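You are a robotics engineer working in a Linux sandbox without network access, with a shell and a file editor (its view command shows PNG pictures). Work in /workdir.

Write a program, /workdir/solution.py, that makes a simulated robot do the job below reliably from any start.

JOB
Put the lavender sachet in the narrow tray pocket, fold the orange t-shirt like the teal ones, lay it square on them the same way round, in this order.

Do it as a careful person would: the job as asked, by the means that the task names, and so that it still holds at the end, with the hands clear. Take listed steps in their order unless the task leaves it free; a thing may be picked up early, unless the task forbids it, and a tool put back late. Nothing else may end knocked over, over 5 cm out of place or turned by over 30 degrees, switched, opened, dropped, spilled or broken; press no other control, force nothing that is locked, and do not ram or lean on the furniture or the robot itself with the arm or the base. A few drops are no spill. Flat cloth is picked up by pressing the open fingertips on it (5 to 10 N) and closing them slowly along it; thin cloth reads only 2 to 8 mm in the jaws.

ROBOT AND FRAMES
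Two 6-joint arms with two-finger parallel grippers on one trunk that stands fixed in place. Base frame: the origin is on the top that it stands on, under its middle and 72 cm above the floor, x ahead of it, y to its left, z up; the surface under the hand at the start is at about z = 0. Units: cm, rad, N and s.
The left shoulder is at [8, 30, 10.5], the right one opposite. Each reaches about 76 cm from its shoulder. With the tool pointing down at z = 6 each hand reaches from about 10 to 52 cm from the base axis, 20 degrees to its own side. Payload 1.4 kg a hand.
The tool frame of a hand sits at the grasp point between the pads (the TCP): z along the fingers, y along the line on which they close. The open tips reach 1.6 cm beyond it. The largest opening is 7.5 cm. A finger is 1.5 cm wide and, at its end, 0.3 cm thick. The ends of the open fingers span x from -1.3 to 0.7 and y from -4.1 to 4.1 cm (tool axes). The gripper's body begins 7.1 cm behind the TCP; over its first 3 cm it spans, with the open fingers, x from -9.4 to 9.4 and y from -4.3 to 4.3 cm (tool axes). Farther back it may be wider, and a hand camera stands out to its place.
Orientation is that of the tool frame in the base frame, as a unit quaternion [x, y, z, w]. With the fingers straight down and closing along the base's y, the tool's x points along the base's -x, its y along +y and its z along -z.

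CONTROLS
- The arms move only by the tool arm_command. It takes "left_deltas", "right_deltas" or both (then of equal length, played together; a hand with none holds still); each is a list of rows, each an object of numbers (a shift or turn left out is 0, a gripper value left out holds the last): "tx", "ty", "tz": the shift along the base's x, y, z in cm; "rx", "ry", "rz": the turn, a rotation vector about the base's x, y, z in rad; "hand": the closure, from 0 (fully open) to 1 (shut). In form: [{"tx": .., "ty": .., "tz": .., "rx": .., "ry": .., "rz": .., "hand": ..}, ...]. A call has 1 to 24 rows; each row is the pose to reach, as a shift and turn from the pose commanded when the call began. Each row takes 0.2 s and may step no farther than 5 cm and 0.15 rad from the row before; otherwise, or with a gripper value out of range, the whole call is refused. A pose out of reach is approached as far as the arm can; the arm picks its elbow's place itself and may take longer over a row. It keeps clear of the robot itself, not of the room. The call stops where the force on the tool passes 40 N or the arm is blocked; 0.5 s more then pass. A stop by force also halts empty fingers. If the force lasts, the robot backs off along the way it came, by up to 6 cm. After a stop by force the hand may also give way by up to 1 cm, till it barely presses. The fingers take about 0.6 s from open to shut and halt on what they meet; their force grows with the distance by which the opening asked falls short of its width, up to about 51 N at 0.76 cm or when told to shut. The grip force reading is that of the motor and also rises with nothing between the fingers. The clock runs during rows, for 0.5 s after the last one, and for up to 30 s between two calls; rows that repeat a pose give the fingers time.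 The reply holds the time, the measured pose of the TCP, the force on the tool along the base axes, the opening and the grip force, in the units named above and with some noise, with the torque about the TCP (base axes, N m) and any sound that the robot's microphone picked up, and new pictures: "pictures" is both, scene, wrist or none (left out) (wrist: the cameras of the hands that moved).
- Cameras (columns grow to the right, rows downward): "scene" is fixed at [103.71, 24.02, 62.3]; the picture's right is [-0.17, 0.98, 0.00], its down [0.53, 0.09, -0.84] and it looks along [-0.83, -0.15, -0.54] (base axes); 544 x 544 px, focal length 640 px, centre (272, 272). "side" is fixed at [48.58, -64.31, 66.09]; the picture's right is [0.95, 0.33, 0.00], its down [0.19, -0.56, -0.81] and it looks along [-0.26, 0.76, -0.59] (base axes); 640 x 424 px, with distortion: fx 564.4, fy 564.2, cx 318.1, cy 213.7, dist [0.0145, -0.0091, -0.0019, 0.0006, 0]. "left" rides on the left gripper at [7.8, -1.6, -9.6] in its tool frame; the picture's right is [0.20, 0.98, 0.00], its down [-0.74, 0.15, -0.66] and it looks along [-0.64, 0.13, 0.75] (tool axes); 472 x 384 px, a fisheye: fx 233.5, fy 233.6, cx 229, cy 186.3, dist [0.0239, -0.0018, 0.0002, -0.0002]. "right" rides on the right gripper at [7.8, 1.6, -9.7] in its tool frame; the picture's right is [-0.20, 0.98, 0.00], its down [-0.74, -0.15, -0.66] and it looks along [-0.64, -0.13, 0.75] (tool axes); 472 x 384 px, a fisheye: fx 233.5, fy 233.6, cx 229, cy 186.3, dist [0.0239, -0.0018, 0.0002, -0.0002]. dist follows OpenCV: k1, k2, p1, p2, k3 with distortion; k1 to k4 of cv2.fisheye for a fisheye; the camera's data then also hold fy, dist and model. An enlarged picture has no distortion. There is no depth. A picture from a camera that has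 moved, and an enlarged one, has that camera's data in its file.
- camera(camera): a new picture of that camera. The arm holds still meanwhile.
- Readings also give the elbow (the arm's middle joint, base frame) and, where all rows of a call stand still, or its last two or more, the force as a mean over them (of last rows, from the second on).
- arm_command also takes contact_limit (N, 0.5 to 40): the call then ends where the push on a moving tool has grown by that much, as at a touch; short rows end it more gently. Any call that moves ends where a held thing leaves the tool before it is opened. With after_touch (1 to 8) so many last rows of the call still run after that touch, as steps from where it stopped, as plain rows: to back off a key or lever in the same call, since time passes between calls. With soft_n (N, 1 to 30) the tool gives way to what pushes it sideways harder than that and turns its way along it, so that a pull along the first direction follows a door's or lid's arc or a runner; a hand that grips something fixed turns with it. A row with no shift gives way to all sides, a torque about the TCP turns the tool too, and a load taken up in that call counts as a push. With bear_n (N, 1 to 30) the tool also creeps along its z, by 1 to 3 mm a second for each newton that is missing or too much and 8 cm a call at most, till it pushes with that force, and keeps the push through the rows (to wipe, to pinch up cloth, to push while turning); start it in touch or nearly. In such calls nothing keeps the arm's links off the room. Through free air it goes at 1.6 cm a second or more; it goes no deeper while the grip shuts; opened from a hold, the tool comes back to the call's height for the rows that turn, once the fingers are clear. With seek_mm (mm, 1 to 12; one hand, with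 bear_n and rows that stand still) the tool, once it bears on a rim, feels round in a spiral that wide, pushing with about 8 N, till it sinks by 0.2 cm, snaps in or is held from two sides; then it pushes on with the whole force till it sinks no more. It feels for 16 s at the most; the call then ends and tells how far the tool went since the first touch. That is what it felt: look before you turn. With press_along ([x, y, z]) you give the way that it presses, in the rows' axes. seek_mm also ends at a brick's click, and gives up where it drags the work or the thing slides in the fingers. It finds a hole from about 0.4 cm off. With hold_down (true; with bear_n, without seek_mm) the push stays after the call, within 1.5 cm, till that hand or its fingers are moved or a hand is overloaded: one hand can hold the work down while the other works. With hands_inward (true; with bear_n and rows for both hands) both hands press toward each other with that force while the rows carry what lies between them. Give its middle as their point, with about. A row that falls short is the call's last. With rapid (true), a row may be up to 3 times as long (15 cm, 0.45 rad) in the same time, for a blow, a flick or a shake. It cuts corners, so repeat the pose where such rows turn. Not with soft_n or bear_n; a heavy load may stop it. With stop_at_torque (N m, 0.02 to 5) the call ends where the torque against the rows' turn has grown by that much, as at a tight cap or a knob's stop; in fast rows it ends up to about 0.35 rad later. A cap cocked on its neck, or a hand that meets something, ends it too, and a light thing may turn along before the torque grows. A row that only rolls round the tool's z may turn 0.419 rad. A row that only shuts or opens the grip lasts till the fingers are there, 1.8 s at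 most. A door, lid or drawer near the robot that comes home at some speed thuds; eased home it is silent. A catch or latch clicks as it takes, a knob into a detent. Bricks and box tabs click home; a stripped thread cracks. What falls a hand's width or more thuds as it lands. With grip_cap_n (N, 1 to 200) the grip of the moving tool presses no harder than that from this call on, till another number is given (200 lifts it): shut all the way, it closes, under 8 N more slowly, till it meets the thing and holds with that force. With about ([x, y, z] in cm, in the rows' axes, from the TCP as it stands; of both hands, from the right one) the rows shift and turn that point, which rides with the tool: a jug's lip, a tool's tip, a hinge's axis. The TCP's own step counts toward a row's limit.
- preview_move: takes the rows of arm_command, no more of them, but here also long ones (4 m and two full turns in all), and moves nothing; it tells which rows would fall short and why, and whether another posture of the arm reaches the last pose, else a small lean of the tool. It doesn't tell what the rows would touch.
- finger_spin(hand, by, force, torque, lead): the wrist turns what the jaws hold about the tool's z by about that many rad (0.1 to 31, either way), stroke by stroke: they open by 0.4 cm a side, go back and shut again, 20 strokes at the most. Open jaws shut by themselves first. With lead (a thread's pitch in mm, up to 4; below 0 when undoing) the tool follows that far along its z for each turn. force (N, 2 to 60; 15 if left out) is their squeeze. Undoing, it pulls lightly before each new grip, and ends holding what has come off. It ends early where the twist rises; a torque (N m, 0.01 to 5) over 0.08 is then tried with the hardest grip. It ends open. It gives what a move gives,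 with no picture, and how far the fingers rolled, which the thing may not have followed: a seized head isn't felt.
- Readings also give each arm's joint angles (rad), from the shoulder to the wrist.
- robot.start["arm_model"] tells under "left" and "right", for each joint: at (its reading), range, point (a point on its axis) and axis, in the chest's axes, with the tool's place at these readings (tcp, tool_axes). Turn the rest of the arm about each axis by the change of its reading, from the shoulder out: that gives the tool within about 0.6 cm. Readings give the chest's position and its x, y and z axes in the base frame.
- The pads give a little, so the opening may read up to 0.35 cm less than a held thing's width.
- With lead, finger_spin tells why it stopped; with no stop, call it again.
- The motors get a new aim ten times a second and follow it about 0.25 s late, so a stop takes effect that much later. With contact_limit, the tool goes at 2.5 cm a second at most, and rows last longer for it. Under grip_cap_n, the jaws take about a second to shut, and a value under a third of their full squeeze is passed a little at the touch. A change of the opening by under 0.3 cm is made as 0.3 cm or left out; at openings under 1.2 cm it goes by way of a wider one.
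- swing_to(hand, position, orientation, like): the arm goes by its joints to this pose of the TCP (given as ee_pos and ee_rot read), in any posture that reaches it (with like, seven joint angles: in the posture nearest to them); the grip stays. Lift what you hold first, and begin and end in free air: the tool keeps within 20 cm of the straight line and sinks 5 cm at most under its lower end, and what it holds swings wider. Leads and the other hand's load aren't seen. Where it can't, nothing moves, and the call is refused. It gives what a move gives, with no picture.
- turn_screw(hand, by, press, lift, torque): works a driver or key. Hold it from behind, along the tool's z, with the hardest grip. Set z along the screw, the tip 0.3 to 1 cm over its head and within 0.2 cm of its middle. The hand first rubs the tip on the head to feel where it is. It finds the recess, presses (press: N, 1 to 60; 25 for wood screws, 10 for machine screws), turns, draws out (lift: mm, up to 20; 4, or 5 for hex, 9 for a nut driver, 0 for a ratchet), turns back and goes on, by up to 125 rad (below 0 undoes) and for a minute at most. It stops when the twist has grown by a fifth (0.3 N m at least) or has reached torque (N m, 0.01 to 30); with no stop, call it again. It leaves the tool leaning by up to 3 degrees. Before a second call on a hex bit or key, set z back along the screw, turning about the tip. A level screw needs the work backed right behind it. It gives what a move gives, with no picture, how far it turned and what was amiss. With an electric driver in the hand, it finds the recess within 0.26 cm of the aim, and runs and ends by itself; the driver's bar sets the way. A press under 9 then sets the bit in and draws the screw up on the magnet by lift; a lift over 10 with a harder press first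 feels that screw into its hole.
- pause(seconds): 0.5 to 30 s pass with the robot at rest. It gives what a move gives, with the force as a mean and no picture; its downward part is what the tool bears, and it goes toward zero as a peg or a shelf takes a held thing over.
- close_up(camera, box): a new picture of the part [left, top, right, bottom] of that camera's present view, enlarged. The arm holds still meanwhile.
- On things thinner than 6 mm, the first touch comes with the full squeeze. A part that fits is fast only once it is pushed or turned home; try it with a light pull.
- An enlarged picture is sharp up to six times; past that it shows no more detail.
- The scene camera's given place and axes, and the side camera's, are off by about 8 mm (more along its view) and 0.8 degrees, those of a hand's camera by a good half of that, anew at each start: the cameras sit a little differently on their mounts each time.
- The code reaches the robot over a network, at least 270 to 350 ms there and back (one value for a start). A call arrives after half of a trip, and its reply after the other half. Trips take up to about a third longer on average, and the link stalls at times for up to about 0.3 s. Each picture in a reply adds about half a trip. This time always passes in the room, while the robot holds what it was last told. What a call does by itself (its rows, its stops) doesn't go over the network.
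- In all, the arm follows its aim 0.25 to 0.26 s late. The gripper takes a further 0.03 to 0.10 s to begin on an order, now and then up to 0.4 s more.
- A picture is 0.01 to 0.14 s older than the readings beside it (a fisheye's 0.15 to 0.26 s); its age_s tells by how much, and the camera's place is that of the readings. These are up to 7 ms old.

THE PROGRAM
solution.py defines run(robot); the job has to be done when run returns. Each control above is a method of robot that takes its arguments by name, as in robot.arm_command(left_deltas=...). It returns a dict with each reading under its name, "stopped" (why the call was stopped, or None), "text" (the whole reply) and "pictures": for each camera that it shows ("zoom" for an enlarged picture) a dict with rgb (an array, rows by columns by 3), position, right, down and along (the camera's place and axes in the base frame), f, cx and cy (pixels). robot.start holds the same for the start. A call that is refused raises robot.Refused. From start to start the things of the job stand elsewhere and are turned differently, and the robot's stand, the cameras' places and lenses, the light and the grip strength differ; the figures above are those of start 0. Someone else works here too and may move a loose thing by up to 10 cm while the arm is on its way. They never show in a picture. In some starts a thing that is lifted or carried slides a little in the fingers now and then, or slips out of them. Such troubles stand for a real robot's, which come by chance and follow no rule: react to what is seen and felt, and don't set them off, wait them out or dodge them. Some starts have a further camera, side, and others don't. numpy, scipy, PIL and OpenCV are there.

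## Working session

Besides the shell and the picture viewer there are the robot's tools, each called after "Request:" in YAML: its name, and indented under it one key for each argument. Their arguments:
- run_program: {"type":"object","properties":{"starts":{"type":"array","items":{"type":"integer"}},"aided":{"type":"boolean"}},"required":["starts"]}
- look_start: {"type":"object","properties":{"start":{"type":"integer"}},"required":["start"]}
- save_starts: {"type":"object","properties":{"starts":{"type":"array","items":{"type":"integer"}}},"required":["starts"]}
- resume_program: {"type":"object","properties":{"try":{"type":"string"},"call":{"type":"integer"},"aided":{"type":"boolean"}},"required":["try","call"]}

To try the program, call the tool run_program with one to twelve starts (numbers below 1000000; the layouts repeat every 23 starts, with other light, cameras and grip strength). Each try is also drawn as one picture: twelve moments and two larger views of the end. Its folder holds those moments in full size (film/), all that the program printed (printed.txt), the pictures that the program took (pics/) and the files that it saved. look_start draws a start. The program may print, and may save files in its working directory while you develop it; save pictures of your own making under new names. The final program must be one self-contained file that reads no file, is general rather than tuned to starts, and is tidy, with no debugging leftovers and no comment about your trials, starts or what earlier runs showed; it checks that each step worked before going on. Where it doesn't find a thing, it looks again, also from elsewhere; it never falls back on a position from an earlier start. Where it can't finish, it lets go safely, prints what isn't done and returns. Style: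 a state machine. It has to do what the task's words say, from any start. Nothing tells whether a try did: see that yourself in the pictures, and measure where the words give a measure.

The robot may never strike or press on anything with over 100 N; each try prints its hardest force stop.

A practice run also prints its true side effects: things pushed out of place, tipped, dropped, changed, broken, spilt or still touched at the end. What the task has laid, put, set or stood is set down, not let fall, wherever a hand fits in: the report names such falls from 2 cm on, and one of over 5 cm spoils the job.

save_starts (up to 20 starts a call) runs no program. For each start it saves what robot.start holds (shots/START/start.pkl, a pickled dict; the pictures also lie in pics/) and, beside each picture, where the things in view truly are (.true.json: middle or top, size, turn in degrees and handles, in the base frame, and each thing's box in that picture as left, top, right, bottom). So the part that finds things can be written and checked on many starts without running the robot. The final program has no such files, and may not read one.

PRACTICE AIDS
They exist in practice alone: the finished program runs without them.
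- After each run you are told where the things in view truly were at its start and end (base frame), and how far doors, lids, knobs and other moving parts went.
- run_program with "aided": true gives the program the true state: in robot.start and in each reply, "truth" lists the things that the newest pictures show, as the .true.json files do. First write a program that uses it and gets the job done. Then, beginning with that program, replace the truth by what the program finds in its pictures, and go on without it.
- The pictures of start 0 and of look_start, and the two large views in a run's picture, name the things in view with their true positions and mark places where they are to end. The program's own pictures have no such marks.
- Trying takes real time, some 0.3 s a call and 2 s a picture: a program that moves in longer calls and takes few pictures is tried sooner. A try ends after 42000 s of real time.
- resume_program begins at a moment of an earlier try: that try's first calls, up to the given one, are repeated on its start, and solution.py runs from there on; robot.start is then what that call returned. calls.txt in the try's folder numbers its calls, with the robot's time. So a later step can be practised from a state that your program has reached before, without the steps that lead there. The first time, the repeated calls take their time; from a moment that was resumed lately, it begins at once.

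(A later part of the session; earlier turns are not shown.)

```bash
cd /workdir && cat src/c_see.py
```

```text
# ---------------------------------------------------------------- vision

SCALE = 5
CORNER = np.array([0.0, -60.0])
GRID = CORNER + np.moveaxis(np.mgrid[:76 * SCALE, :124 * SCALE], 0, -1) / SCALE


def project(picture, points):
    """Pixels of base-frame points."""
    d = (points - picture['position']).astype(np.float32)
    x, y, z = (d @ np.float32(picture[axis]) for axis in ('right', 'down', 'along'))
    if picture.get('model') == 'fisheye':
        r, k = np.hypot(x, y), picture['dist']
        t = np.arctan2(r, z)
        scale = t * (1 + k[0] * t ** 2 + k[1] * t ** 4) / np.maximum(r, 1e-6)
    else:
        scale = 1 / np.maximum(z, 1e-3)
    return np.stack([picture['cx'] + picture['f'] * scale * x, picture['cy'] + picture['f'] * scale * y], -1).astype(np.float32)


def disc(radius):
    return cv2.getStructuringElement(cv2.MORPH_ELLIPSE, (2 * radius + 1,) * 2)


def opened(mask, radius):
    return cv2.morphologyEx(mask.astype(np.uint8), cv2.MORPH_OPEN, disc(radius)) > 0


def closed(mask, radius):
    return cv2.morphologyEx(mask.astype(np.uint8), cv2.MORPH_CLOSE, disc(radius)) > 0


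def grown(mask, radius):
    return cv2.dilate(mask.astype(np.uint8), disc(radius)) > 0


def largest(mask):
    count, labels, sizes, _ = cv2.connectedComponentsWithStats(mask.astype(np.uint8))
    return labels == 1 + sizes[1:, cv2.CC_STAT_AREA].argmax() if count > 1 else np.zeros(mask.shape, bool)


def area(mask):
    return mask.sum() / SCALE ** 2


def sample(values, frame, s, t):
    """Values of the grid at places in a frame."""
    cells = (frame.point(s[..., None], t[..., None]) - CORNER) * SCALE
    return cv2.remap(np.float32(values), np.float32(cells[..., ::-1]), None, cv2.INTER_LINEAR)


def straight_edge(values, frame):
    """Frame on the straight line near a frame's origin across which the values drop most, or None."""
    s, t = np.mgrid[-3.5:3.51:0.1, -7.5:7.51:0.5]
    drop = -ndimage.gaussian_filter1d(sample(values, frame, s, t), 3.0, axis=0, order=1)
    lanes, places = t[0], s[drop.argmax(0), 0]
    slope, offset = stats.siegelslopes(places, lanes)
    on = (abs(places - offset - slope * lanes) < 0.8) & (drop.max(0) > 0.01)
    if on.mean() < 0.6:
        return None
    slope, offset = np.polyfit(lanes[on], places[on], 1)
    return Frame(frame.point(offset), frame.along - slope * frame.across)


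def mount_error(picture, p, R, opening):
    """How far a hand's camera sits from its reading, in tool axes, judged by the fingertips. None if they don't show."""
    depth, across = np.mgrid[-30:31, -20:21] * 0.05
    width, weight = 0.14 + 0.27 * np.maximum(depth, 0), 1 / (0.6 + abs(depth))
    finger = weight * ((depth > 0) & (abs(across) < width - 0.05))
    around = weight * ((depth > -0.45) & (abs(across) < width + 0.4) & ((depth < -0.05) | (abs(across) > width + 0.05)))
    wedge = np.float32(around / around.sum() - finger / finger.sum())
    brightness = np.log(np.float32(picture['rgb'][..., 0]) + 25)
    camera = R.T @ (picture['position'] - p)
    z, y = np.mgrid[3.6:-4:-0.05, -3:3:0.05]
    normal, offset, inner = 0.02 * np.eye(3), np.zeros(3), np.s_[:-35, 22:-22]
    for side in (-1, 1):
        tip = np.array([0.3, side * (opening / 2 + 0.2), 0.0])
        plane = tip + np.stack([0 * z, y, z], -1)
        patch = cv2.remap(brightness, project(picture, p + plane @ R.T), None, cv2.INTER_LINEAR)
        score = cv2.filter2D(patch, -1, wedge)[inner]
        best = np.unravel_index(score.argmax(), score.shape)
        if score[best] < 0.25:
            return None
        ray = unit(plane[inner][best] - camera)
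        across_ray = np.eye(3) - np.outer(ray, ray)
        normal, offset = normal + across_ray, offset + across_ray @ (tip - camera)
    error = np.linalg.solve(normal, offset)
    return error if norm(error) < 2.5 else None


class View:
    """A picture redrawn from above on the level plane at height z. A hand's view is truest under its fingertips."""

    def __init__(self, picture, z, fingertips=None):
        self.camera, self.z = picture['position'], z
        pixels = project(picture, np.dstack([GRID, np.full(GRID.shape[:2], z)]))
        self.seen = ((pixels > 1) & (pixels < np.array(picture['rgb'].shape[1::-1]) - 2)).all(-1)
        self.distance = np.full(GRID.shape[:2], 15.0)
        if fingertips is not None:
            self.distance = norm(GRID - fingertips[:2])
            self.seen &= (self.distance < 30) & (norm(pixels - [picture['cx'], picture['cy']]) < 1.05 * picture['f'])
        smooth = cv2.GaussianBlur(np.float32(picture['rgb']) / 255, (0, 0), 0.7)
        self.rgb = cv2.remap(smooth, pixels, None, cv2.INTER_LINEAR)
        self.light, self.red, self.yellow = np.moveaxis(cv2.cvtColor(self.rgb, cv2.COLOR_RGB2Lab), -1, 0)
        self.warm = self.seen & (self.yellow > 6) & (self.light > 20) & (self.red > -10)

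    def patch(self, colour, least_area):
        """The largest patch in which `colour` is positive, or None."""
        mask = largest(closed(opened(self.seen & (colour > 0), 1), 5))
        return ndimage.binary_fill_holes(mask) if area(mask) > least_area else None

    def sachet(self):
        """Frame along the lavender sachet, or None."""
        wood = np.median(self.yellow[self.warm]) if self.warm.any() else 20.0
        purple = np.minimum(self.red - 5, 0.5 * self.red - self.yellow - 12)
        core = self.patch(purple, 5)
        if core is None:
            return None
        cool = np.minimum(0.3 * (wood - 20), 3) + 0.3 * self.red - self.yellow
        mask = self.patch(np.where(grown(core, 12), np.minimum(cool, self.red - 2), -1), 12)
        if mask is None or area(mask) > 60:
            return None
        centre, (a, b), degrees = cv2.minAreaRect(np.float32(GRID[opened(mask, 2)]))
        return Frame(centre, heading(math.radians(degrees + 90 * (a < b))))

    def pile(self):
        """Frame at the middle of the teal pile's far edge, pointing away from the robot, or None."""
        mask = self.patch(-self.red - 0.2 * self.yellow - 7, 80)
        if mask is None:
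            return None
        points = GRID[mask]
        cut = grown(~self.seen, 2)[mask]
        frame = Frame(points.mean(0), [1, 0])
        for _ in range(3):
            s, t = frame.s(points), frame.t(points)
            far = np.median([s[abs(t - lane) < 0.3].max(initial=-99) for lane in np.arange(-4, 4.1, 0.5)])
            rows = [(row - far, abs(s - row) < 0.25) for row in far - np.arange(3.5, 20.0, 0.5)]
            middles = [(row, (t[on].max() + t[on].min()) / 2) for row, on in rows
                       if on.any() and not cut[on].any() and np.ptp(t[on]) > 14]
            if len(middles) < 8:
                return None
            slope, offset = np.polyfit(*np.transpose(middles), 1)
            frame = Frame(frame.point(far, offset), frame.along + slope * frame.across)
        return frame

    def pocket(self, guess):
        """Frame across the tray's pocket, fitted to its two long walls, or None. Their tops are lighter than their insides."""
        s, t = np.mgrid[-6:6.01:0.1, -9:9.01:0.4]
        light = np.where(self.seen, np.log(self.light + 8), np.nan)
        width, best, found = 58, 0.1, None
        shifts = s[width // 2 + 2:-width // 2 - 2, 0]
        for swerve in np.arange(-0.15, 0.151, 0.01):
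            frame = Frame(guess.origin, guess.along + swerve * guess.across)
            patch = sample(light, frame, s, t)
            rise = np.nan_to_num(np.clip(patch[4:] - patch[:-4], -0.15, 0.15)).mean(1)
            near, far = -rise[:-width], rise[width:]
            score = np.minimum(near + far, 3 * np.minimum(near, far) + 0.05) * (abs(shifts) < 2.2)
            if score.max() > best:
                best, found = score.max(), Frame(frame.point(shifts[score.argmax()]), frame.along)
        return found

    def table_edge(self, y):
        """The x at which the table top ends around this y, or else the farthest x in sight."""
        strip = abs(GRID[0, :, 1] - y) < 14
        light, seen = np.log(self.light[:, strip] + 5), self.seen[:, strip]
        for row in range(47 * SCALE, len(GRID) - SCALE):
            columns = seen[row + SCALE]
            if columns.sum() < 3 * SCALE:
                break
            before, after = np.median(light[row - 6:row, columns], 0), light[row + 1:row + SCALE, columns].max(0)
            if np.median(before - after) > 0.1:
                break
        return GRID[row, 0, 0]

    def shirt(self, table):
        """Mask of the orange shirt, or None if it can't be told from the wood. `table` masks the open table."""
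        if area(self.warm & table) < 60:
            return None
        bright = np.percentile(self.light[self.warm & table], 70)
        clipped = np.clip(2 * np.mean(self.rgb[self.warm & table, 0] > 0.99) - 0.7, 0, 1)
        tone = cv2.GaussianBlur((1 - 0.8 * clipped) * self.red + (0.15 + 0.65 * clipped) * self.yellow, (0, 0), 0.8)
        values = tone[self.warm & table & (self.light > 0.65 * bright)]
        wood, orange = np.percentile(values, [8, 98])
        for _ in range(6):
            limit = wood + max(0.42 * (orange - wood), 5.5)
            if area(values > limit) < 8:
                return None
            wood, orange = np.median(values[values <= limit]), np.median(values[values > limit])
        limit += 0.22 * clipped * (orange - wood)
        sure = opened(self.warm & (self.light > np.where(table, 0.25, 0.72) * bright) & (tone > limit), 1)
        sure &= largest(grown(sure & table, 6)) | ~table
        # Glare gives cloth and wood the same colour; there the cloth's shadow line decides.
        glare = self.rgb[..., 0] > 0.955 * np.percentile(self.rgb[..., 0][self.warm], 99.8)
        doubtful = grown(sure, 2) | (self.warm & grown(glare, 2) & grown(sure, 18))
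        markers = np.where(sure, 2, np.where(doubtful, 0, 1)).astype(np.int32)
        cv2.watershed((self.rgb * 255).astype(np.uint8), markers)
        return ndimage.binary_fill_holes(largest(opened(closed(markers == 2, 2), 2)))


class Outline:
    """The shirt's outline, pieced together from the views taken since it was last touched."""

    def __init__(self):
        self.cloth, self.seen = np.zeros((2, *GRID.shape[:2]), bool)
        self.distance = np.full(GRID.shape[:2], np.inf)

    def add(self, view, table):
        cloth = view.shirt(table)
        if cloth is None:
            return
        known = cloth | (view.seen & ~grown(table & opened(~view.warm, 2), 2))
        self.seen |= view.seen
        better = known & (view.distance <= self.distance)
        self.cloth[better], self.distance[better] = cloth[better], view.distance[better]

    def rim(self, wanted):
        """The best seen of the outline's points for which `wanted` holds."""
        bare = ~self.cloth & np.isfinite(self.distance)
        rim = largest(opened(self.cloth, 2)) & grown(opened(bare, 2), 2)
        points, distance = GRID[rim], self.distance[rim]
        keep = wanted(points)
        return points[keep & (distance < distance[keep].min() + 9)] if keep.any() else points[keep]

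    def corner(self, outward, near, radius):
        """The point within `radius` of `near` that lies farthest outward, or None."""
        points = self.rim(lambda p: norm(p - near) < radius)
        if len(points) < 10:
            return None
        reach = points @ outward
        return points[reach > reach.max() - 0.25].mean(0)

    def edge(self, near, outward, reach=5.0, half=1.5):
        """Where the line through `near` leaves the cloth in the direction `outward`, or None."""
        frame = Frame(near, outward)
        points = self.rim(lambda p: frame.covers(p, (2 * reach, 2 * half)))
        lane = np.floor(frame.t(points) * 2.5)
        outermost = [frame.s(points[lane == i]).max() for i in np.unique(lane)]
        return frame.point(np.median(outermost)) if len(outermost) >= 2.5 * half else None

    def middle(self, near=None, radius=4.0):
        """The middle of the cloth, or of its part around `near`."""
        points = GRID[largest(self.cloth)]
        if near is not None:
            points = points[norm(points - near) < radius]
        return points.mean(0) if len(points) else None


class Eyes:
    """Gives views from the newest pictures, with the cameras' places corrected by what has been seen."""

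    def __init__(self, arms):
        self.arms, self.mount_errors, self.sightings = arms, {hand: [] for hand in HANDS}, []
        for hand in HANDS:
            self.hand_picture(hand)

    def picture(self, camera):
        picture = dict(self.arms.reading['pictures'][camera])
        for key in ('position', 'right', 'down', 'along'):
            picture[key] = np.array(picture[key], float)
        return picture

    def hand_picture(self, hand):
        picture, (p, R), errors = self.picture(hand), self.arms.pose(hand), self.mount_errors[hand]
        if self.arms.jaws[hand] > 2:
            error = mount_error(picture, p, R, self.arms.width(hand))
            if error is not None:
                errors.append(error)
        if errors:
            picture['position'] += R @ np.median(errors, 0)
        return picture

    def hand(self, hand, z):
        return View(self.hand_picture(hand), z, self.arms.pose(hand)[0])

    def scene_turn(self, position):
        """The small turn of the scene camera that best explains where the hands found what it showed."""
        seen, found = ([unit(pair[k] - position) for pair in self.sightings] + list(0.15 * np.eye(3)) for k in (0, 1))
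        return Rotation.align_vectors(found, seen)[0].as_matrix()

    def scene_picture(self):
        picture = self.picture('scene')
        self.scene_position = picture['position']
        correction = self.scene_turn(self.scene_position)
        for axis in ('right', 'down', 'along'):
            picture[axis] = correction @ picture[axis]
        return picture

    def scene(self, z):
        return View(self.scene_picture(), z)

    def calibrate(self, *pairs):
        """Takes pairs of a point as the scene camera showed it and as a hand's camera found it."""
        position = self.scene_position
        undo = self.scene_turn(position).T
        self.sightings += [(position + undo @ (seen - position), found) for seen, found in pairs if norm(seen - found) < 5]
```

```bash
cd /workdir && sed -n 1,300p src/d_job.py
```

```text
# ---------------------------------------------------------------- handling cloth

PILE, TRAY, POCKET_FLOOR = (22.9, 18.9, 4.8), (33.6, 24.0, 2.4), 0.6
SHIRT_LENGTH, COLLAR = 42.8, 5.3
HOVER, THINNEST_HOLD, ALL_LAYERS = 4.8, 0.08, 0.45
AHEAD = np.array([1.0, 0.0])


class Grip:
    """A corner or edge of the shirt and the way to take it: the inner finger lands `bite` from it, along `inward`."""

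    def __init__(self, point, outward, inward, corner=False, offset=0.0, bite=3.3, opening=4.0, doubt=4.0, **attitude):
        self.point, self.outward, self.inward = point, unit(outward), unit(inward)
        self.corner, self.offset, self.bite, self.opening, self.doubt = corner, offset, bite, opening, doubt
        self.attitudes = attitudes(self.inward, **attitude)

    def inside(self, depth):
        return self.point + self.offset + depth * self.inward

    def middle(self):
        return self.inside(self.bite - self.opening / 2)

    def find(self, outline, reach):
        if self.corner:
            return outline.corner(self.outward, self.point, reach)
        return outline.edge(self.point, self.outward, reach)


class Handling:
    """Looking at the shirt, taking hold of it and letting it go."""

    def __init__(self, robot):
        self.arms = Arms(robot)
        self.eyes = Eyes(self.arms)
        self.lane, self.table = 0.0, None

    def outline(self, *views):
        outline = Outline()
        for view in views:
            outline.add(view, self.table)
        return outline

    def parked(self, hand):
        p = [26, self.lane + SIDE[hand] * 26, 19]
        return To(p, tool(0.3 * azimuth(hand, p)))

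    def park(self):
        """Takes the hands out of the scene camera's view, and a picture with it."""
        step = {hand: self.parked(hand) for hand in HANDS}
        if 'scene' not in self.arms.reading['pictures'] or any(norm(step[hand].p - self.arms.aim[hand][0]) > 0.1 for hand in HANDS):
            self.arms.move(step, look='scene')

    def tour(self, z):
        """Views of the table from the hands, one place after another."""
        for hand, y in (('left', 40), ('left', 22), ('left', 4), ('right', -14), ('right', -32)):
            for x in (46, 32):
                self.arms.move({other: self.parked(other) for other in HANDS} | {hand: To([x, y, 15], tool(azimuth(hand, [x, y])), WIDE_OPEN)},
                               look='wrist')
                yield self.eyes.hand(hand, z)

    def search(self, name, find, z):
        """Looks with the hands for a thing that the scene camera doesn't show."""
        found = next(filter(None, map(find, self.tour(z))), None)
        if found is None:
            raise Trouble(f'the {name} is not in sight')
        return found

    def overview(self, z=0.3):
        self.park()
        outline = self.outline(self.eyes.scene(z))
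        if area(outline.cloth) < 100:
            outline = self.outline(*self.tour(z))
        if area(outline.cloth) < 100:
            raise Trouble('the shirt is not in sight')
        return outline

    def abreast(self, x, span, z, R=None, rows=1):
        """A step that holds the hands side by side over the lane."""
        places = {hand: [x, self.lane + SIDE[hand] * span / 2, z] for hand in HANDS}
        return {hand: To(p, R[hand] if R else tool(azimuth(hand, p)), rows=rows) for hand, p in places.items()}

    def shifted(self, hands, level, up, jaws=None, rows=1):
        """A step that shifts hands from where they are now; `level` gives each hand's shift along the table."""
        return {hand: To(off_base(hand, self.arms.aim[hand][0] + at(level(hand), up)), None, jaws, rows) for hand in hands}

    def look_closely(self, hand, grip, z=0.2, farther=0.0):
        """Moves a grip to where the hand's camera sees it, if that is within its doubt or `farther` beyond."""
        reach = grip.doubt + farther
        found = grip.find(self.outline(self.eyes.hand(hand, z)), reach + 1)
        if found is not None and norm(found - grip.point) < reach:
            if grip.corner and not farther:
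                self.eyes.calibrate((at(grip.point, z), at(found, z)))
            grip.point = found

    def pinch_attitudes(self, grips):
        return self.arms.choose({hand: ([at(grip.middle(), z) for z in (-0.5, HOVER)], *grip.attitudes) for hand, grip in grips.items()})

    def first_workable(self, choices):
        """The first of several sets of grips that the hands can take."""
        for grips in choices[:-1]:
            try:
                self.pinch_attitudes(grips)
                return grips
            except Trouble:
                continue
        return choices[-1]

    def approach(self, step):
        """Comes down to a step from above and looks with the hands' cameras."""
        self.arms.move({hand: to._replace(p=off_base(hand, to.p + 3 * UP)) for hand, to in step.items()}, step, look='wrist')

    def pinch(self, grips):
        """Takes the grips, a dict by hand, pressing the open fingertips on the cloth and closing them along it.

        Returns how often it had to try again.
        """
        arms, R = self.arms, self.pinch_attitudes(grips)
        for hand, grip in grips.items():
            grip.inward = unit(R[hand][:2, 1] * np.sign(R[hand][:2, 1] @ grip.inward))
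        empty = grips

        def step(z, opening=1.0, rows=1):
            return {hand: To(at(grip.middle(), z), R[hand], opening * grip.opening, rows) for hand, grip in empty.items()}

        for attempt in range(3):
            if attempt:
                arms.move(step(0.8, rows=4), step(HOVER), look='wrist')
            else:
                self.approach(step(HOVER))
            for hand, grip in empty.items():
                self.look_closely(hand, grip, farther=3.0 * attempt)
            self.shut(step(2.2, rows=2), step(-0.7, rows=3), step(-0.8), step(-1.1 - 0.3 * attempt, 0, 5), step(-0.9, 0, 2))
            empty = {hand: grip for hand, grip in grips.items() if arms.width(hand) < THINNEST_HOLD}
            if not empty:
                return attempt
        raise Trouble('the fingers keep closing on nothing')

    def shut(self, *steps):
        """Plays steps that end with shut jaws; cloth that escapes a finger on the way doesn't end them."""
        try:
            self.arms.move(*steps)
        except Slipped:
            self.arms.move(steps[-1], steps[-1])

    def gather(self, grips, more_dip):
        """Takes a stack of layers by its sides: the inner fingers hold it down and the outer ones push its edges up to them."""
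        arms, R = self.arms, self.pinch_attitudes(grips)

        def step(closure, z, rows=1):
            poses = {}
            for hand, grip in grips.items():
                opening, leant = (1 - closure) * grip.opening, lean(R[hand], grip.inward, closure * more_dip)
                to_inner = leant[:, 1] * np.sign(leant[:2, 1] @ grip.inward) * opening / 2
                middle = grip.inside(grip.bite - 0.8 * closure) - to_inner[:2]
                poses[hand] = To(at(middle, z + abs(to_inner[2])), leant, opening, rows)
            return poses

        self.approach(step(0, HOVER))
        for hand, grip in grips.items():
            self.look_closely(hand, grip, 0.8)
        self.shut(step(0, 2.5, 2), step(0, -0.4, 3), step(0, -0.5), step(0.5, -0.5, 4), step(1, -0.3, 4), step(1, -0.2, 2))
        if min(map(arms.width, grips)) < ALL_LAYERS:
            raise Trouble('the fingers missed some layers of the folded shirt')

    def swing_over(self, landings, count=6, stride=3.0):
        """Carries the hands in arcs to their landings, a dict of hand -> (position, orientation, height of the arc)."""
        steps = [{} for _ in range(count)]
        for hand, (p, R, height) in landings.items():
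            start, R_start = at(self.arms.aim[hand][0], 0.2), self.arms.aim[hand][1]
            for step, f in zip(steps, np.arange(1, count + 1) / count):
                level = start + (p - start) * (1 - math.cos(f * math.pi)) / 2
                z = start[2] + f * (p[2] - start[2]) + height * math.sin(f * math.pi)
                step[hand] = To(at(level, z), turn(f * turn_between(R_start, R)) @ R_start)
        self.carry(*steps, stride=stride)

    def carry(self, *steps, **options):
        """Moves with cloth in the hands, and checks that it stayed there."""
        holding = [hand for hand in HANDS if self.arms.jaws[hand] == 0]
        self.arms.move(*steps, **options)
        if any(self.arms.width(hand) < THINNEST_HOLD for hand in holding):
            raise Slipped('the cloth has left the fingers')

    def let_go(self, wipes):
        """Opens the hands and draws each along its wipe, which rolls out the pinched tuft, then lifts them."""
        def step(share, up, rows):
            return self.shifted(wipes, lambda hand: share * wipes[hand], up, 2.8, rows)

        self.arms.move(step(0.4, 0.1, 3), step(1.0, 0.3, 2), step(1.25, 7.0, 2))


# ---------------------------------------------------------------- the job

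Part = namedtuple('Part', 'stations held unfolded widest crease ahead bite z')


class Job(Handling):
    """The state machine. Each state looks, checks what came before, acts, and returns the next state."""

    MOST_VISITS, MOST_TROUBLES, MOST_SPREADS = 12, 4, 4
    PARTS = (Part((4, 7), 7, 15.0, 12.0, 8.2, 0.0, 2.5, 1.3), Part((27, 30, 33), 30, 18.7, 12.6, 8.8, 1.5, 2.8, 1.7))

    def __init__(self, robot):
        super().__init__(robot)
        self.pile = self.shirt = None
        self.table_edge = 0.0
        self.visits, self.troubles, self.folds = Counter(), Counter(), Counter()
        self.to_do = ['put the sachet in the pocket', 'fold the t-shirt', 'lay it on the pile']

    def run(self):
        state = self.survey
        while state and self.visits[state] < self.MOST_VISITS and self.troubles[state] < self.MOST_TROUBLES:
            self.visits[state] += 1
            try:
                state = state()
            except Trouble as trouble:
                print(f'{state.__name__}: {trouble}')
                self.troubles[state] += 1
                state = self.recover(state)
        self.release_all()
        print('Not done: ' + '; '.join(self.to_do) if self.to_do else 'Done.')

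    def done(self, task):
        self.to_do = [other for other in self.to_do if task not in other]

    def recover(self, state):
        """Lets go, and goes back to the state that looks at how things lie now."""
        self.release_all()
        return {self.spread_by_sleeves: self.take_first_sleeve, self.spread_by_hem: self.check_flat, self.check_flat: self.spread_by_hem,
                self.fold_in_half: self.check_fold, self.stack: self.check_fold}.get(state, state)

    def release_all(self):
        """Sets down what the hands hold and takes them out of the way."""
        arms = self.arms
        holding = [hand for hand in HANDS if arms.jaws[hand] < 2.5]
        try:
            if holding:
                arms.move({hand: To(at(arms.aim[hand][0], 2 + arms.space.height(arms.aim[hand][0][:2]))) for hand in holding})
                self.let_go({hand: np.zeros(2) for hand in holding})
            self.park()
        except Trouble as trouble:
            print(f'letting go: {trouble}')

    # ---- the pile and the sachet

    def survey(self):
        self.find_pile()
        self.find_pocket()
        self.lane = float(np.clip(self.pile.point(-8)[1] - 34, -17, 3))
        return self.stow_sachet

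    def find_pile(self):
        """Finds the pile and the way it is turned in the scene picture, then its exact place with the left hand's camera."""
        self.park()
        seen = self.eyes.scene(3.8).pile()
        self.set_pile(Frame(seen.point(-1.5), seen.along) if seen else self.search('teal pile', View.pile, 3.8))
        for _ in range(2):
            self.arms.move({'left': To(at(self.pile.point(-5), 9), tool(angle(self.pile.along)), WIDE_OPEN)}, look='wrist')
            close, tips = self.eyes.hand('left', 3.8).pile(), self.arms.pose('left')[0][:2]
            if close is None:
                raise Trouble("the teal pile doesn't show from close by")
            before, under_tips = self.pile, Frame(tips, self.pile.along)
            self.set_pile(Frame(under_tips.point(0.6 - close.s(tips), -0.3 - close.t(tips)), before.along))
            if norm(before.origin - self.pile.origin) < 2.5:
                break

    def set_pile(self, pile):
        """Takes the frame at the pile's far edge; the tray and its pocket lie around it."""
        self.pile = pile
        middle, tray = (Frame(pile.point(ahead - PILE[0] / 2), pile.along) for ahead in (0.0, 3.2))
        self.pocket = Frame(pile.point(4.95), pile.along)
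        self.arms.space.blocks, self.arms.space.wall = [(tray, TRAY), (middle, PILE)], tray.origin[1] + 26
        self.over_pile = middle.covers(GRID, PILE, 5.0)
        self.beside_tray = (GRID[..., 0] > 9) & (tray.t(GRID) < -13) & (tray.t(GRID) > -80)

    def find_pocket(self):
        """Looks down into the pocket, with the hand turned as it will be with the sachet."""
        place = self.pocket.origin
        self.arms.move({'left': To(at(place, 9), tool(self.sachet_yaw(place, self.pocket.across)), WIDE_OPEN)},
                       {'left': To(at(place, 6), rows=2)}, look='wrist')
        self.pocket = self.eyes.hand('left', TRAY[2]).pocket(self.pocket) or self.pocket

    def find_sachet(self):
        self.park()
        return self.eyes.scene(1.3).sachet() or self.search('sachet', View.sachet, 1.3)

    @staticmethod
    def sachet_yaw(xy, along):
        """The yaw at which the left hand closes across a sachet lying at xy."""
        return angle(along * np.sign(along @ heading(azimuth('left', xy) - 0.3)))

    def stow_sachet(self):
        arms, seen = self.arms, self.find_sachet()
        yaw = self.sachet_yaw(seen.origin, seen.along)
        hover, sachet = 5.4 + arms.space.height(seen.origin), seen
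        arms.move({'left': To(at(seen.origin, 10), tool(yaw), WIDE_OPEN)})
        for _ in range(3):
            aimed = sachet
            arms.move({'left': To(at(aimed.origin, hover), rows=2)}, look='wrist')
```

```bash
cd /workdir && sed -n 300,580p src/d_job.py; cat dev/v018.py; cat dev/trace.py; cat build.sh
```

```text
            arms.move({'left': To(at(aimed.origin, hover), rows=2)}, look='wrist')
            sachet = self.eyes.hand('left', 1.4).sachet()
            if sachet is None or norm(sachet.origin - aimed.origin) > 4.5 or abs(sachet.along @ seen.across) > 0.4:
                raise Trouble('the sachet is no longer where it was seen')
            if norm(sachet.origin - aimed.origin) < 1.2:
                break
        self.eyes.calibrate((at(seen.origin, 1.3), at(sachet.origin, 1.3)))
        arms.move({'left': To(at(sachet.origin, hover - 1), rows=2)}, {'left': To(at(sachet.origin, 0.7), rows=5)})
        arms.move({'left': To(jaws=0)}, grip_cap_n=12)
        width = arms.width('left')
        if not 1.7 < width < 4.7:
            arms.move({'left': To(jaws=WIDE_OPEN, rows=3)}, {'left': To(at(sachet.origin, 9))})
            raise Trouble('the fingers missed the sachet')
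        seated = min(arms.pose('left')[0][2], 1.5) + POCKET_FLOOR
        place, gate = self.pocket.origin, self.pocket.point(1.5, -11)
        final_yaw = self.sachet_yaw(place, self.pocket.across)
        arms.move({'left': To(at(sachet.origin, 4.4), rows=2)}, {'left': To(at(gate, 4.4), tool((yaw + final_yaw) / 2))},
                  {'left': To(at(place, 4.4), tool(final_yaw))}, stride=3.0)
        # A hand that stops too high has met a wall of the pocket.
        for shift in (0.0, 0.7, -0.7, 1.4, -1.4, 0.0):
            place = self.pocket.point(shift)
            arms.move({'left': To(at(arms.aim['left'][0], 4.4), rows=2)}, {'left': To(at(place, 4.4), rows=2)},
                      {'left': To(at(place, 1.3), rows=5)}, {'left': To()})
            if arms.pose('left')[0][2] < max(seated, 1.7) + 0.55:
                break
        arms.move({'left': To(jaws=min(width + 1.3, 4.9), rows=3)}, {'left': To(at(place, 6.5), rows=4)}, {'left': To(jaws=WIDE_OPEN, rows=2)},
                  grip_cap_n=200, look='wrist')
        return self.check_sachet

    def check_sachet(self):
        sachet = self.eyes.hand('left', 1.7).sachet()
        if sachet is None or not self.pocket.covers(sachet.origin, (4.0, 16)) or abs(sachet.along @ self.pocket.along) > 0.45:
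            return self.stow_sachet
        self.done('sachet')
        self.park()
        self.find_table()
        return self.take_first_sleeve

    # ---- spreading the shirt

    def find_table(self):
        self.table_edge = self.eyes.scene(0.0).table_edge(self.lane) + 0.4
        self.table = self.beside_tray & (GRID[..., 0] < self.table_edge - 1.2)

    def take_first_sleeve(self):
        """Lifts the sleeve that sticks out of the heap toward the tray, which draws the other one out."""
        outline, outward = self.overview(), heading(1.9)
        corner = outline.corner(outward, outline.middle(), 25)
        if corner is None:
            raise Trouble('no sleeve shows')
        middle = self.outline(self.eyes.scene(4.0)).middle()
        self.pinch({'left': Grip(corner, outward, unit(middle - corner) - outward, corner=True, bite=3.5, turned=[-1])})
        y = np.clip(corner[1] + 21, self.lane + 14, self.lane + 22)
        self.carry(self.shifted(['left'], lambda hand: np.zeros(2), 5.4, rows=2), {'left': To([32, y - 5, 16.5], tool(-0.6))},
                   {'left': To([33, y, 28.5], tool(-0.5))}, look='scene')
        return self.spread_by_sleeves

    def spread_by_sleeves(self):
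        """Hangs the shirt between its sleeves and lays it down, the hem toward the robot."""
        around = self.arms.aim['left'][0][:2] - [3, 24]
        corner = self.outline(self.eyes.scene(0.3)).corner(heading(-1.9), around, 11)
        if corner is None:
            raise Trouble("the second sleeve doesn't show")
        self.pinch({'right': Grip(corner, heading(-2.2), heading(0.8), corner=True, bite=3.4, turned=[1])})
        far = min(55, self.table_edge - 3.5)
        self.carry(self.shifted(['right'], lambda hand: np.zeros(2), 5.4, rows=2),
                   self.abreast(28, 34, 30.5), self.abreast(24, 41, 38.5, rows=4))
        self.carry(self.abreast(30, 41, 27.5), self.abreast(far - 12, 41, 12.5), self.abreast(far, 41, 2.0))
        self.let_go({hand: np.zeros(2) for hand in HANDS})
        return self.spread_by_hem

    @staticmethod
    def near_corners(outline):
        """The two corners of the shirt that are nearest the robot, and the frame between them."""
        frame = Frame(outline.middle(), AHEAD)
        for _ in range(2):
            corners = {hand: outline.corner(unit(SIDE[hand] * frame.across - 1.2 * frame.along), frame.origin, 40) for hand in HANDS}
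            if any(corner is None for corner in corners.values()) or norm(corners['left'] - corners['right']) < 9:
                raise Trouble("the hem's corners don't show")
            frame = Frame((corners['left'] + corners['right']) / 2, left_of(corners['right'] - corners['left']))
        return corners, frame

    def collar_points(self, outline, frame):
        """The two points of the collar, which reach farthest along the frame. A hand looks if they may be out of sight."""
        def far_end():
            return Frame(frame.point(frame.s(GRID[largest(outline.cloth)]).max() - 1), frame.along)

        if not outline.seen[far_end().covers(GRID, (3.5, 15))].all():
            hand = 'left' if self.lane > 0 else 'right'
            self.arms.move({hand: To(at(far_end().origin, 7), tool(angle(frame.along)), WIDE_OPEN)}, look='wrist')
            outline.add(self.eyes.hand(hand, 0.3), self.table)
        points = {hand: outline.corner(frame.along, far_end().point(0, SIDE[hand] * COLLAR), 4.5) for hand in HANDS}
        if any(point is None for point in points.values()):
            raise Trouble("the collar doesn't show")
        return points

    def measure(self, outline):
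        """Sets the spread shirt's frame, from the middle of its hem toward its collar, and tells whether it lies flat."""
        _, hem = self.near_corners(outline)
        sides = [[outline.edge(hem.point(s, SIDE[hand] * 15), SIDE[hand] * hem.across, 6) for hand in HANDS] for s in range(6, 21, 3)]
        sides = np.array([pair for pair in sides if all(edge is not None for edge in pair)])
        if len(sides) < 2:
            raise Trouble("the shirt's sides don't show")
        waist, width = sides.mean((0, 1)), np.median(norm(sides[:, 0] - sides[:, 1]))
        collar = self.collar_points(outline, Frame(waist, hem.along))
        neck, spread = (collar['left'] + collar['right']) / 2, collar['left'] - collar['right']
        axis = Frame(waist, neck - waist)
        middle = axis.point(axis.s(hem.origin))
        edge = outline.edge(middle, -axis.along, half=6)
        self.shirt = Frame(middle if edge is None else edge, axis.along)
        return width > 28.5 and self.shirt.s(neck) > 1.32 * width and abs(spread @ axis.along) < 1.8

    def spread_by_hem(self):
        """Hangs the shirt by the corners of its hem and draws it over the table's edge onto the table, the collar last."""
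        corners, hem = self.near_corners(self.overview())
        grips = self.first_workable([
            {hand: Grip(corners[hand], SIDE[hand] * hem.across - hem.along, 0.5 * hem.along - SIDE[hand] * hem.across,
                        corner=True, offset=up * hem.along, turned=[SIDE[hand]]) for hand in HANDS} for up in (0.7, 2.0, 3.3, 4.6)])
        self.pinch(grips)
        up, span = norm(grips['left'].offset) - 0.7, 26.5
        beside_base = self.lane - span / 2 - BASE['right'][1]
        near = max(np.clip(self.table_edge - SHIRT_LENGTH - 1.7, 13.5, 17.0), BASE['right'][0] + math.sqrt(max(12 ** 2 - beside_base ** 2, 0))) + up
        ends = self.abreast(near, span, 1.4)
        R = self.arms.choose({hand: ([np.array(ends[hand].p)], *attitudes(0.2 * AHEAD - [0, SIDE[hand]], turned=[SIDE[hand]], firm=0.3))
                              for hand in HANDS})

        def beyond_edge(by, z, rows=1):
            reach = min(farthest_x(hand, self.lane + SIDE[hand] * span / 2, z - up) for hand in HANDS)
            return self.abreast(min(self.table_edge + by, reach), span, z - up, rows=rows)

        self.carry(self.shifted(HANDS, lambda hand: 2 * hem.along, 6.4, rows=2), beyond_edge(-18, 28.5), beyond_edge(-1, 46),
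                   beyond_edge(3.5, 44, 2), beyond_edge(4.5, 41.5, 2))
        self.carry(beyond_edge(0, 38.5, 2), self.abreast(near + 19, span, 17.3),
                   self.abreast(near + 6, span, 5.0, R), self.abreast(near, span, 1.4, R, rows=3))
        self.let_go({hand: np.zeros(2) for hand in HANDS})
        return self.check_flat

    def check_flat(self):
        flat = self.measure(self.overview())
        return self.fold_sides if flat or self.visits[self.spread_by_hem] >= self.MOST_SPREADS else self.spread_by_hem

    # ---- folding

    def half_width(self, outline, hand, stations):
        """How far the shirt reaches out on a hand's side, at most, at these distances from the hem."""
        outward = SIDE[hand] * self.shirt.across
        edges = [outline.edge(self.shirt.point(s) + 15 * outward, outward, reach=11) for s in stations]
        return max((SIDE[hand] * self.shirt.t(edge) for edge in edges if edge is not None), default=None)

    def fold_sides(self):
        """Folds in the next part of a side that still reaches out too far."""
        outline = self.overview(0.8)
        for hand in HANDS:
            for part in self.PARTS:
                reach = self.half_width(outline, hand, part.stations)
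                if (reach or part.unfolded * (not self.folds[hand, part])) > part.widest and self.folds[hand, part] < 2:
                    self.folds[hand, part] += 1
                    self.fold_part(hand, part, reach or part.unfolded)
                    return self.fold_sides
        return self.fold_in_half

    def fold_part(self, hand, part, reach):
        shirt, outward = self.shirt, SIDE[hand] * self.shirt.across
        grip = Grip(shirt.point(part.held) + reach * outward, outward, -outward, bite=part.bite, opening=part.bite + 0.8)
        self.pinch({hand: grip})
        held = grip.inside(grip.bite)
        landing = held - 2 * max((held - shirt.origin) @ outward - part.crease, 1.5) * outward + part.ahead * shirt.along
        height = max(3.2, 0.36 * norm(landing - grip.middle()))
        self.swing_over({hand: (at(landing, part.z), lean(self.arms.aim[hand][1], outward, 0.45), height)})
        self.let_go({hand: -2.5 * outward})

    LANDING, HELD, INNER, RELEASE, LEAN, MODE = 1.9, 4.0, 3.6, 2.2, 0.1, 0

    def hem_middle(self, outline):
        """The middle of the hem, now that the sides are folded in."""
        shirt = self.shirt
        sides = [outline.edge(shirt.point(4.5, SIDE[hand] * 8), SIDE[hand] * shirt.across, half=2.5) for hand in HANDS]
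        middle = shirt.origin if any(side is None for side in sides) else shirt.point(0, shirt.t(np.mean(sides, 0)))
        edge = outline.edge(middle, -shirt.along, half=5)
        return middle if edge is None else edge

    def fold_in_half(self):
        """Takes both shoulders with the flaps under them and lays the collar just beyond the hem."""
        hem = self.hem_middle(self.overview(1.0))
        collar = self.collar_points(self.overview(0.5), self.shirt)
        neck = (collar['left'] + collar['right']) / 2
        shirt = self.shirt = Frame(hem, neck - hem)

        def shoulder(hand, deeper):
            outward = SIDE[hand] * shirt.across
            return Grip(neck + 7.5 * outward - 2 * shirt.along, shirt.along + 1.2 * outward, -shirt.along - 0.42 * outward, corner=True,
                        offset=-deeper * shirt.along, bite=3.8, opening=4.8, doubt=3.0, tilt=0.5, turned=[SIDE[hand]])

        grips = self.first_workable([{hand: shoulder(hand, deeper) for hand in HANDS} for deeper in (0, 1, 2, 3)])
        # Each pinch that fails draws the shirt along.
        shirt = self.shirt = Frame(shirt.point(1.7 * self.pinch(grips)), shirt.along)
        shoulders = shirt.s(np.mean([grip.point for grip in grips.values()], 0))
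        landings = {hand: at(shirt.point(self.LANDING + shoulders - shirt.s(grip.inside(0)), shirt.t(grip.middle())), 3.0)
                    for hand, grip in grips.items()}
        R = self.arms.choose({hand: ([p, p + 4 * UP + at(2 * shirt.along, 0)], *grips[hand].attitudes) for hand, p in landings.items()})
        self.swing_over({hand: (landings[hand], R[hand], 10.5) for hand in HANDS}, count=8, stride=3.5)
        self.let_go({hand: -2.5 * shirt.along for hand in HANDS})
        return self.check_fold

    @staticmethod
    def extents(frame, points):
        """The near, far, right and left bounds of points in a frame."""
        return (*np.percentile(frame.s(points), [0.5, 99]), *np.percentile(frame.t(points), [0.7, 99.3]))

    def check_fold(self):
        """Turns the shirt's frame square to the fold."""
        shirt, cloth = self.shirt, largest(self.overview(1.3).cloth)
        self.packet = GRID[cloth]
        near, far, right, left = self.extents(shirt, self.packet)
        if far - near > 36:
            return self.fold_in_half
        fold = straight_edge(cloth, Frame(shirt.point(far - 0.5, (left + right) / 2), shirt.along))
        if fold is None or not 17 < far - near < 28:
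            raise Trouble('the shirt is not folded in half')
        self.shirt = Frame(shirt.origin, fold.along)
        self.done('fold')
        return self.stack

    # ---- onto the pile

    def fold_on_pile(self, near):
        """Frame on the shirt's fold as the newest scene picture shows it against the pile, or None."""
        return straight_edge(np.sqrt(self.eyes.scene(PILE[2] + 1.0).rgb[..., 0]), Frame(near, self.pile.along))

    def stack(self):
        """Lifts the folded shirt by the sides of its open end, lays it on the pile, the fold first, and draws it square."""
        self.find_pile()
        arms, shirt, held = self.arms, self.shirt, self.HELD + 1.5 * self.troubles[self.stack]
        near, far, right, left = self.extents(shirt, self.packet)
        sides = self.extents(shirt, self.packet[abs(shirt.s(self.packet) - held) < 1.5])[:1:-1]
        bite = np.clip((sides[0] - sides[1]) / 2 - self.INNER, 4.0, 6.1)
        grips = {hand: Grip(shirt.point(held, t), SIDE[hand] * shirt.across, -SIDE[hand] * shirt.across, bite=bite, opening=bite + 1.4,
                            doubt=2.0, dip=0.2, turned=[SIDE[hand]], firm=2.0) for hand, t in zip(HANDS, sides)}
        self.gather(grips, 0.25)
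        start = Frame((grips['left'].point + grips['right'].point) / 2, shirt.along)
        end = Frame(self.pile.point(held + 0.8 - (near + far + PILE[0]) / 2), self.pile.along)
        half_span = norm(grips['left'].point - grips['right'].point) / 2 - bite + 1.1
        hang, top = far - held, PILE[2]
        R_start = {hand: lean(arms.aim[hand][1], grip.inward, self.LEAN) for hand, grip in grips.items()}

        def step(frame, s, z, rows=1, yaw=0.0):
            hands = Frame(frame.point(s), heading(angle(frame.along) + yaw))
            turned = turn([0, 0, angle(hands.along) - angle(start.along)])
            return {hand: To(at(hands.point(0, SIDE[hand] * half_span), z), turned @ R_start[hand], rows=rows) for hand in HANDS}

        yaw, low = -0.06, top + self.RELEASE
        self.carry(step(start, 0.7, 4, 3), step(start, 0.3 * hang, 0.65 * hang), stride=3.0)
        self.carry(step(start, hang - 5, top + hang + 1.5), step(end, hang - 4.5, top + hang + 1.5, 1, yaw), step(end, hang - 4.5, top + hang, 3, yaw),
                   step(end, hang - 5.5, top + 0.72 * hang, 1, yaw), step(end, 5, top + 6.5, 1, yaw), step(end, self.DRAW, low + 2, 2, yaw), stride=2.8, look='scene')
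        for s in (self.DRAW / 2, 0.0):
            fold = self.fold_on_pile(end.point(s + self.DRAW / 2 + hang - 1))
            if fold:
                yaw = np.clip(yaw - self.GAIN * wrap(angle(fold.along) - angle(end.along) + 0.05), -0.3, 0.3)
            self.carry(step(end, s, low + 1.2 * s, 3, yaw), look='scene')

        def withdrawn(out, up, rows):
            return {hand: To(arms.aim[hand][0] + at(SIDE[hand] * out * end.across, up), None, 3.0, rows) for hand in hands}

        for hands, rise in ([(HANDS, 0.6)], [(HANDS, 2.2)], [(['right'], 0.6), (['left'], 1.6)])[self.MODE]:
            arms.move(withdrawn(1.5, 0.6, 4), withdrawn(bite + 0.5, rise, 4), withdrawn(bite + 1.5, 8, 2))
        return self.check_stack

    DRAW, GAIN = 2.4, 1.0

    def check_stack(self):
        self.park()
        fold = self.fold_on_pile(self.pile.point(-0.5))
        if fold and abs(self.pile.s(fold.origin) - 1.2) < 2.5 and abs(fold.along @ self.pile.across) < 0.17:
            self.done('pile')
        return None


def run(robot):
    Job(robot).run()

ORDER = [7, 9, 22, 21, 19, 17, 1, 6, 15, 2, 10, 13]
def variants(job, n):
    v = ORDER.index(n) if n in ORDER else n
    job.MODE = v % 3
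    job.HELD = (3.5, 4.5)[v % 2]
    log('VARIANT', job.MODE, job.HELD)

_check_stack = Job.check_stack
def check_stack(self):
    _check_stack(self)
    self.arms.move({'left': To(at(self.pile.point(-10), 15), tool(angle(self.pile.along) - 1.3), WIDE_OPEN)}, look='wrist')
Job.check_stack = check_stack
DEV['retrace'] = ('check_stack',)
LIMIT = 330


# ================= dev trace (not part of the final program)
import json, os, time, traceback
_log = None
def log(*a):
    global _log
    if _log is None: _log = open('log.txt', 'w')
    print(*a, file=_log, flush=True)
def start_no(): return int(os.getcwd().split('start')[-1].split('_')[0])
r1 = lambda v: np.round(np.asarray(v, float), 1).tolist()
class Stop(Exception): pass
LIMIT = 260
DEV = {'truth': [], 'calls': 0}
def true(name, top=False):
    c = [t for t in DEV['truth'] if name in t['name']]
    return max(c, key=lambda t: t.get('centre', [0, 0, 0])[2]) if c else None

_send = Arms.send
def send(self, rows, options):
    t = time.time(); n = max(map(len, rows.values()))
    g = gap(*(spheres(h, *(tuple(np.array([r[k] for r in rows[h]]) for k in (0, 1)) if h in rows else self.aim[h])) for h in HANDS)).min()
    try: _send(self, rows, options)
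    except Trouble as e:
        log('  FAULT', e, '|', self.reading['text'][:300].replace('\n', ' ')); raise
    finally:
        r = self.reading
        if r.get('truth'): DEV['truth'] = r['truth']
        log(f"[{r['time_s']:.1f} real {time.time() - t:.0f}] n{n} gap{g:.1f}", *(f"{h[0]} cmd{r1(rows[h][-1][0])} at{r1(self.pose(h)[0])} Fz{r[h + '_force'][2]} w{self.width(h)}" for h in rows), '/'.join(r.get('pictures') or ()) if options.get('pictures') else '')
    if r['time_s'] > LIMIT: raise Stop
Arms.send = send

def zoom(job, tag):
    s = true('orange'); p = job.arms.reading['pictures'].get('scene')
    if s is None or p is None: return
    log('TRUTH', tag, job.arms.reading['time_s'], json.dumps(s))
    u = project(job.eyes.picture('scene'), np.array(s['corners'] + s['own_corners']))
    lo, hi = np.clip(u.min(0) - 35, 0, 500), np.clip(u.max(0) + 35, 40, 543)
    job.arms.robot.close_up(camera='scene', box=[int(v) for v in (*lo, *hi)])

_move = Arms.move
def move(self, *steps, **k):
    _move(self, *steps, **k)
    if k.get('look') == 'scene' and DEV['job'].table is not None and DEV.get('touched'):
        DEV['touched'] = False; zoom(DEV['job'], DEV['state'])
Arms.move = move

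_carry = Handling.carry
def carry(self, *steps, **k):
    DEV['touched'] = True; _carry(self, *steps, **k)
Handling.carry = carry

_close = Handling.look_closely
def look_closely(self, hand, grip, z=0.2, farther=0.0):
    seen = grip.point; _close(self, hand, grip, z, farther); s = true('orange'); R = self.arms.aim[hand][1]; err = ''
    if grip.corner and s:
        oc = np.array(s['own_corners'])[:, :2]; i = norm(oc - grip.point).argmin(); err = f'corner{i} scene_err {r1(seen - oc[i])} wrist_err {r1(grip.point - oc[i])}'
    log('  GRIP', hand, r1(grip.point), 'moved', r1(grip.point - seen), err, 'yaw', round(math.degrees(angle(-R[:, 0]))), 'z', np.round(R[:, 2], 2).tolist())
Handling.look_closely = look_closely

_pile = Job.set_pile
def set_pile(self, pile):
    _pile(self, pile); t = true('teal'); po = true('pocket')
    if t and po:
        f = Frame(t['centre'][:2], heading(math.radians(t['yaw'] - 90))); c = pile.point(-PILE[0] / 2)
        log('  PILE err s', r1(f.s(c)), 't', r1(f.t(c)), 'yaw', r1(math.degrees(wrap(angle(pile.along) - angle(f.along)))), 'pocket', r1(f.s(self.pocket.origin) - f.s(np.array(po['top'][:2]))))
Job.set_pile = set_pile

_measure = Job.measure
def measure(self, outline):
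    c = _measure(self, outline); s = true('orange')
    log('  MEASURE hem', r1(self.shirt.origin), 'dir', r1(math.degrees(angle(self.shirt.along))), 'flat', c, 'area', round(area(outline.cloth)),
        'neck s,t', s and r1([self.shirt.s(np.array(s['neck'][:2])), self.shirt.t(np.array(s['neck'][:2]))]))
    return c
Job.measure = measure

_half = Job.half_width
def half_width(self, outline, hand, stations):
    v = _half(self, outline, hand, stations); log('  half_width', hand, stations, v and r1(v)); return v
Job.half_width = half_width

_extents = Job.extents
def extents(frame, points):
    v = _extents(frame, points); log('  extents', r1(v)); return v
Job.extents = staticmethod(extents)

_collar = Job.collar_points
def collar_points(self, outline, frame):
    v = _collar(self, outline, frame); log('  collar', [r1([frame.s(p), frame.t(p)]) for p in v.values()]); return v
Job.collar_points = collar_points

_pocket = Job.find_pocket
def find_pocket(self):
    _pocket(self); po = true('pocket')
    if po:
        f = Frame(po['top'][:2], heading(math.radians(po['yaw'] - 90))); log('  POCKET err s', r1(f.s(self.pocket.origin)), 'yaw', r1(math.degrees(wrap(angle(self.pocket.along) - angle(f.along)))))
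Job.find_pocket = find_pocket

_fold = Job.fold_on_pile
def fold_on_pile(self, near):
    f = _fold(self, near); log('  FOLD', f and r1([self.pile.s(f.origin), math.degrees(wrap(angle(f.along) - angle(self.pile.along)))]), 'expected', r1(self.pile.s(near))); return f
Job.fold_on_pile = fold_on_pile

_hem = Job.hem_middle
def hem_middle(self, outline):
    p = _hem(self, outline); log('  HEM', r1([self.shirt.s(p), self.shirt.t(p)])); return p
Job.hem_middle = hem_middle

_table = Job.find_table
def find_table(self):
    _table(self); log('  EDGE', r1(self.table_edge))
Job.find_table = find_table

def traced(name):
    f = getattr(Job, name)
    def g(self):
        DEV['state'] = name; log('STATE', name, 'frame', self.shirt and r1([*self.shirt.origin, math.degrees(angle(self.shirt.along))]))
        try: return f(self)
        except Trouble as e: log('TROUBLE', name, e); DEV['touched'] = True; raise
    g.__name__ = name; setattr(Job, name, g)

def verdict():
    s, t, sa, po = true('orange'), true('teal'), true('sachet'), true('pocket')
    if not (s and t): return
    f = Frame(t['centre'][:2], heading(math.radians(t['yaw'] - 90))); q = np.array(s['corners'] + s['own_corners'] + [s['neck']])
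    log('END', json.dumps(DEV['truth'])); t0 = DEV['teal0']
    log('TEAL moved', r1(np.array(t['centre']) - t0['centre']), t['yaw'] - t0['yaw'])
    log('VERDICT s', r1(f.s(q[:4, :2])), 't', r1(f.t(q[:4, :2])), 'top', s['top_z'], 'neck', r1([f.s(q[8, :2]), f.t(q[8, :2]), q[8, 2]]), 'own', [r1([f.s(p[:2]), f.t(p[:2]), p[2]]) for p in q[4:8]])

def variants(job, n): pass

def run(robot):
    DEV['truth'] = robot.start.get('truth', []); DEV['teal0'] = true('teal')
    try:
        job = DEV['job'] = Job(robot); variants(job, start_no())
        for name in ('survey', 'stow_sachet', 'check_sachet', 'take_first_sleeve', 'spread_by_sleeves', 'spread_by_hem', 'check_flat', 'fold_sides', 'fold_in_half', 'check_fold', 'stack', 'check_stack'):
            if getattr(Job, name).__qualname__.startswith('Job') or name in DEV.get('retrace', ()): traced(name)
        job.run()
    except Stop: log('STOP'); print('time limit')
    except Exception as e: log('CRASH', traceback.format_exc()); print('crash', str(e)[:80])
    verdict()
#!/bin/bash
# build.sh [extra dev files]: no arguments = the final program
cd /workdir && cat src/a_kin.py src/b_arms.py src/c_see.py src/d_job.py "$@" > solution.py
```

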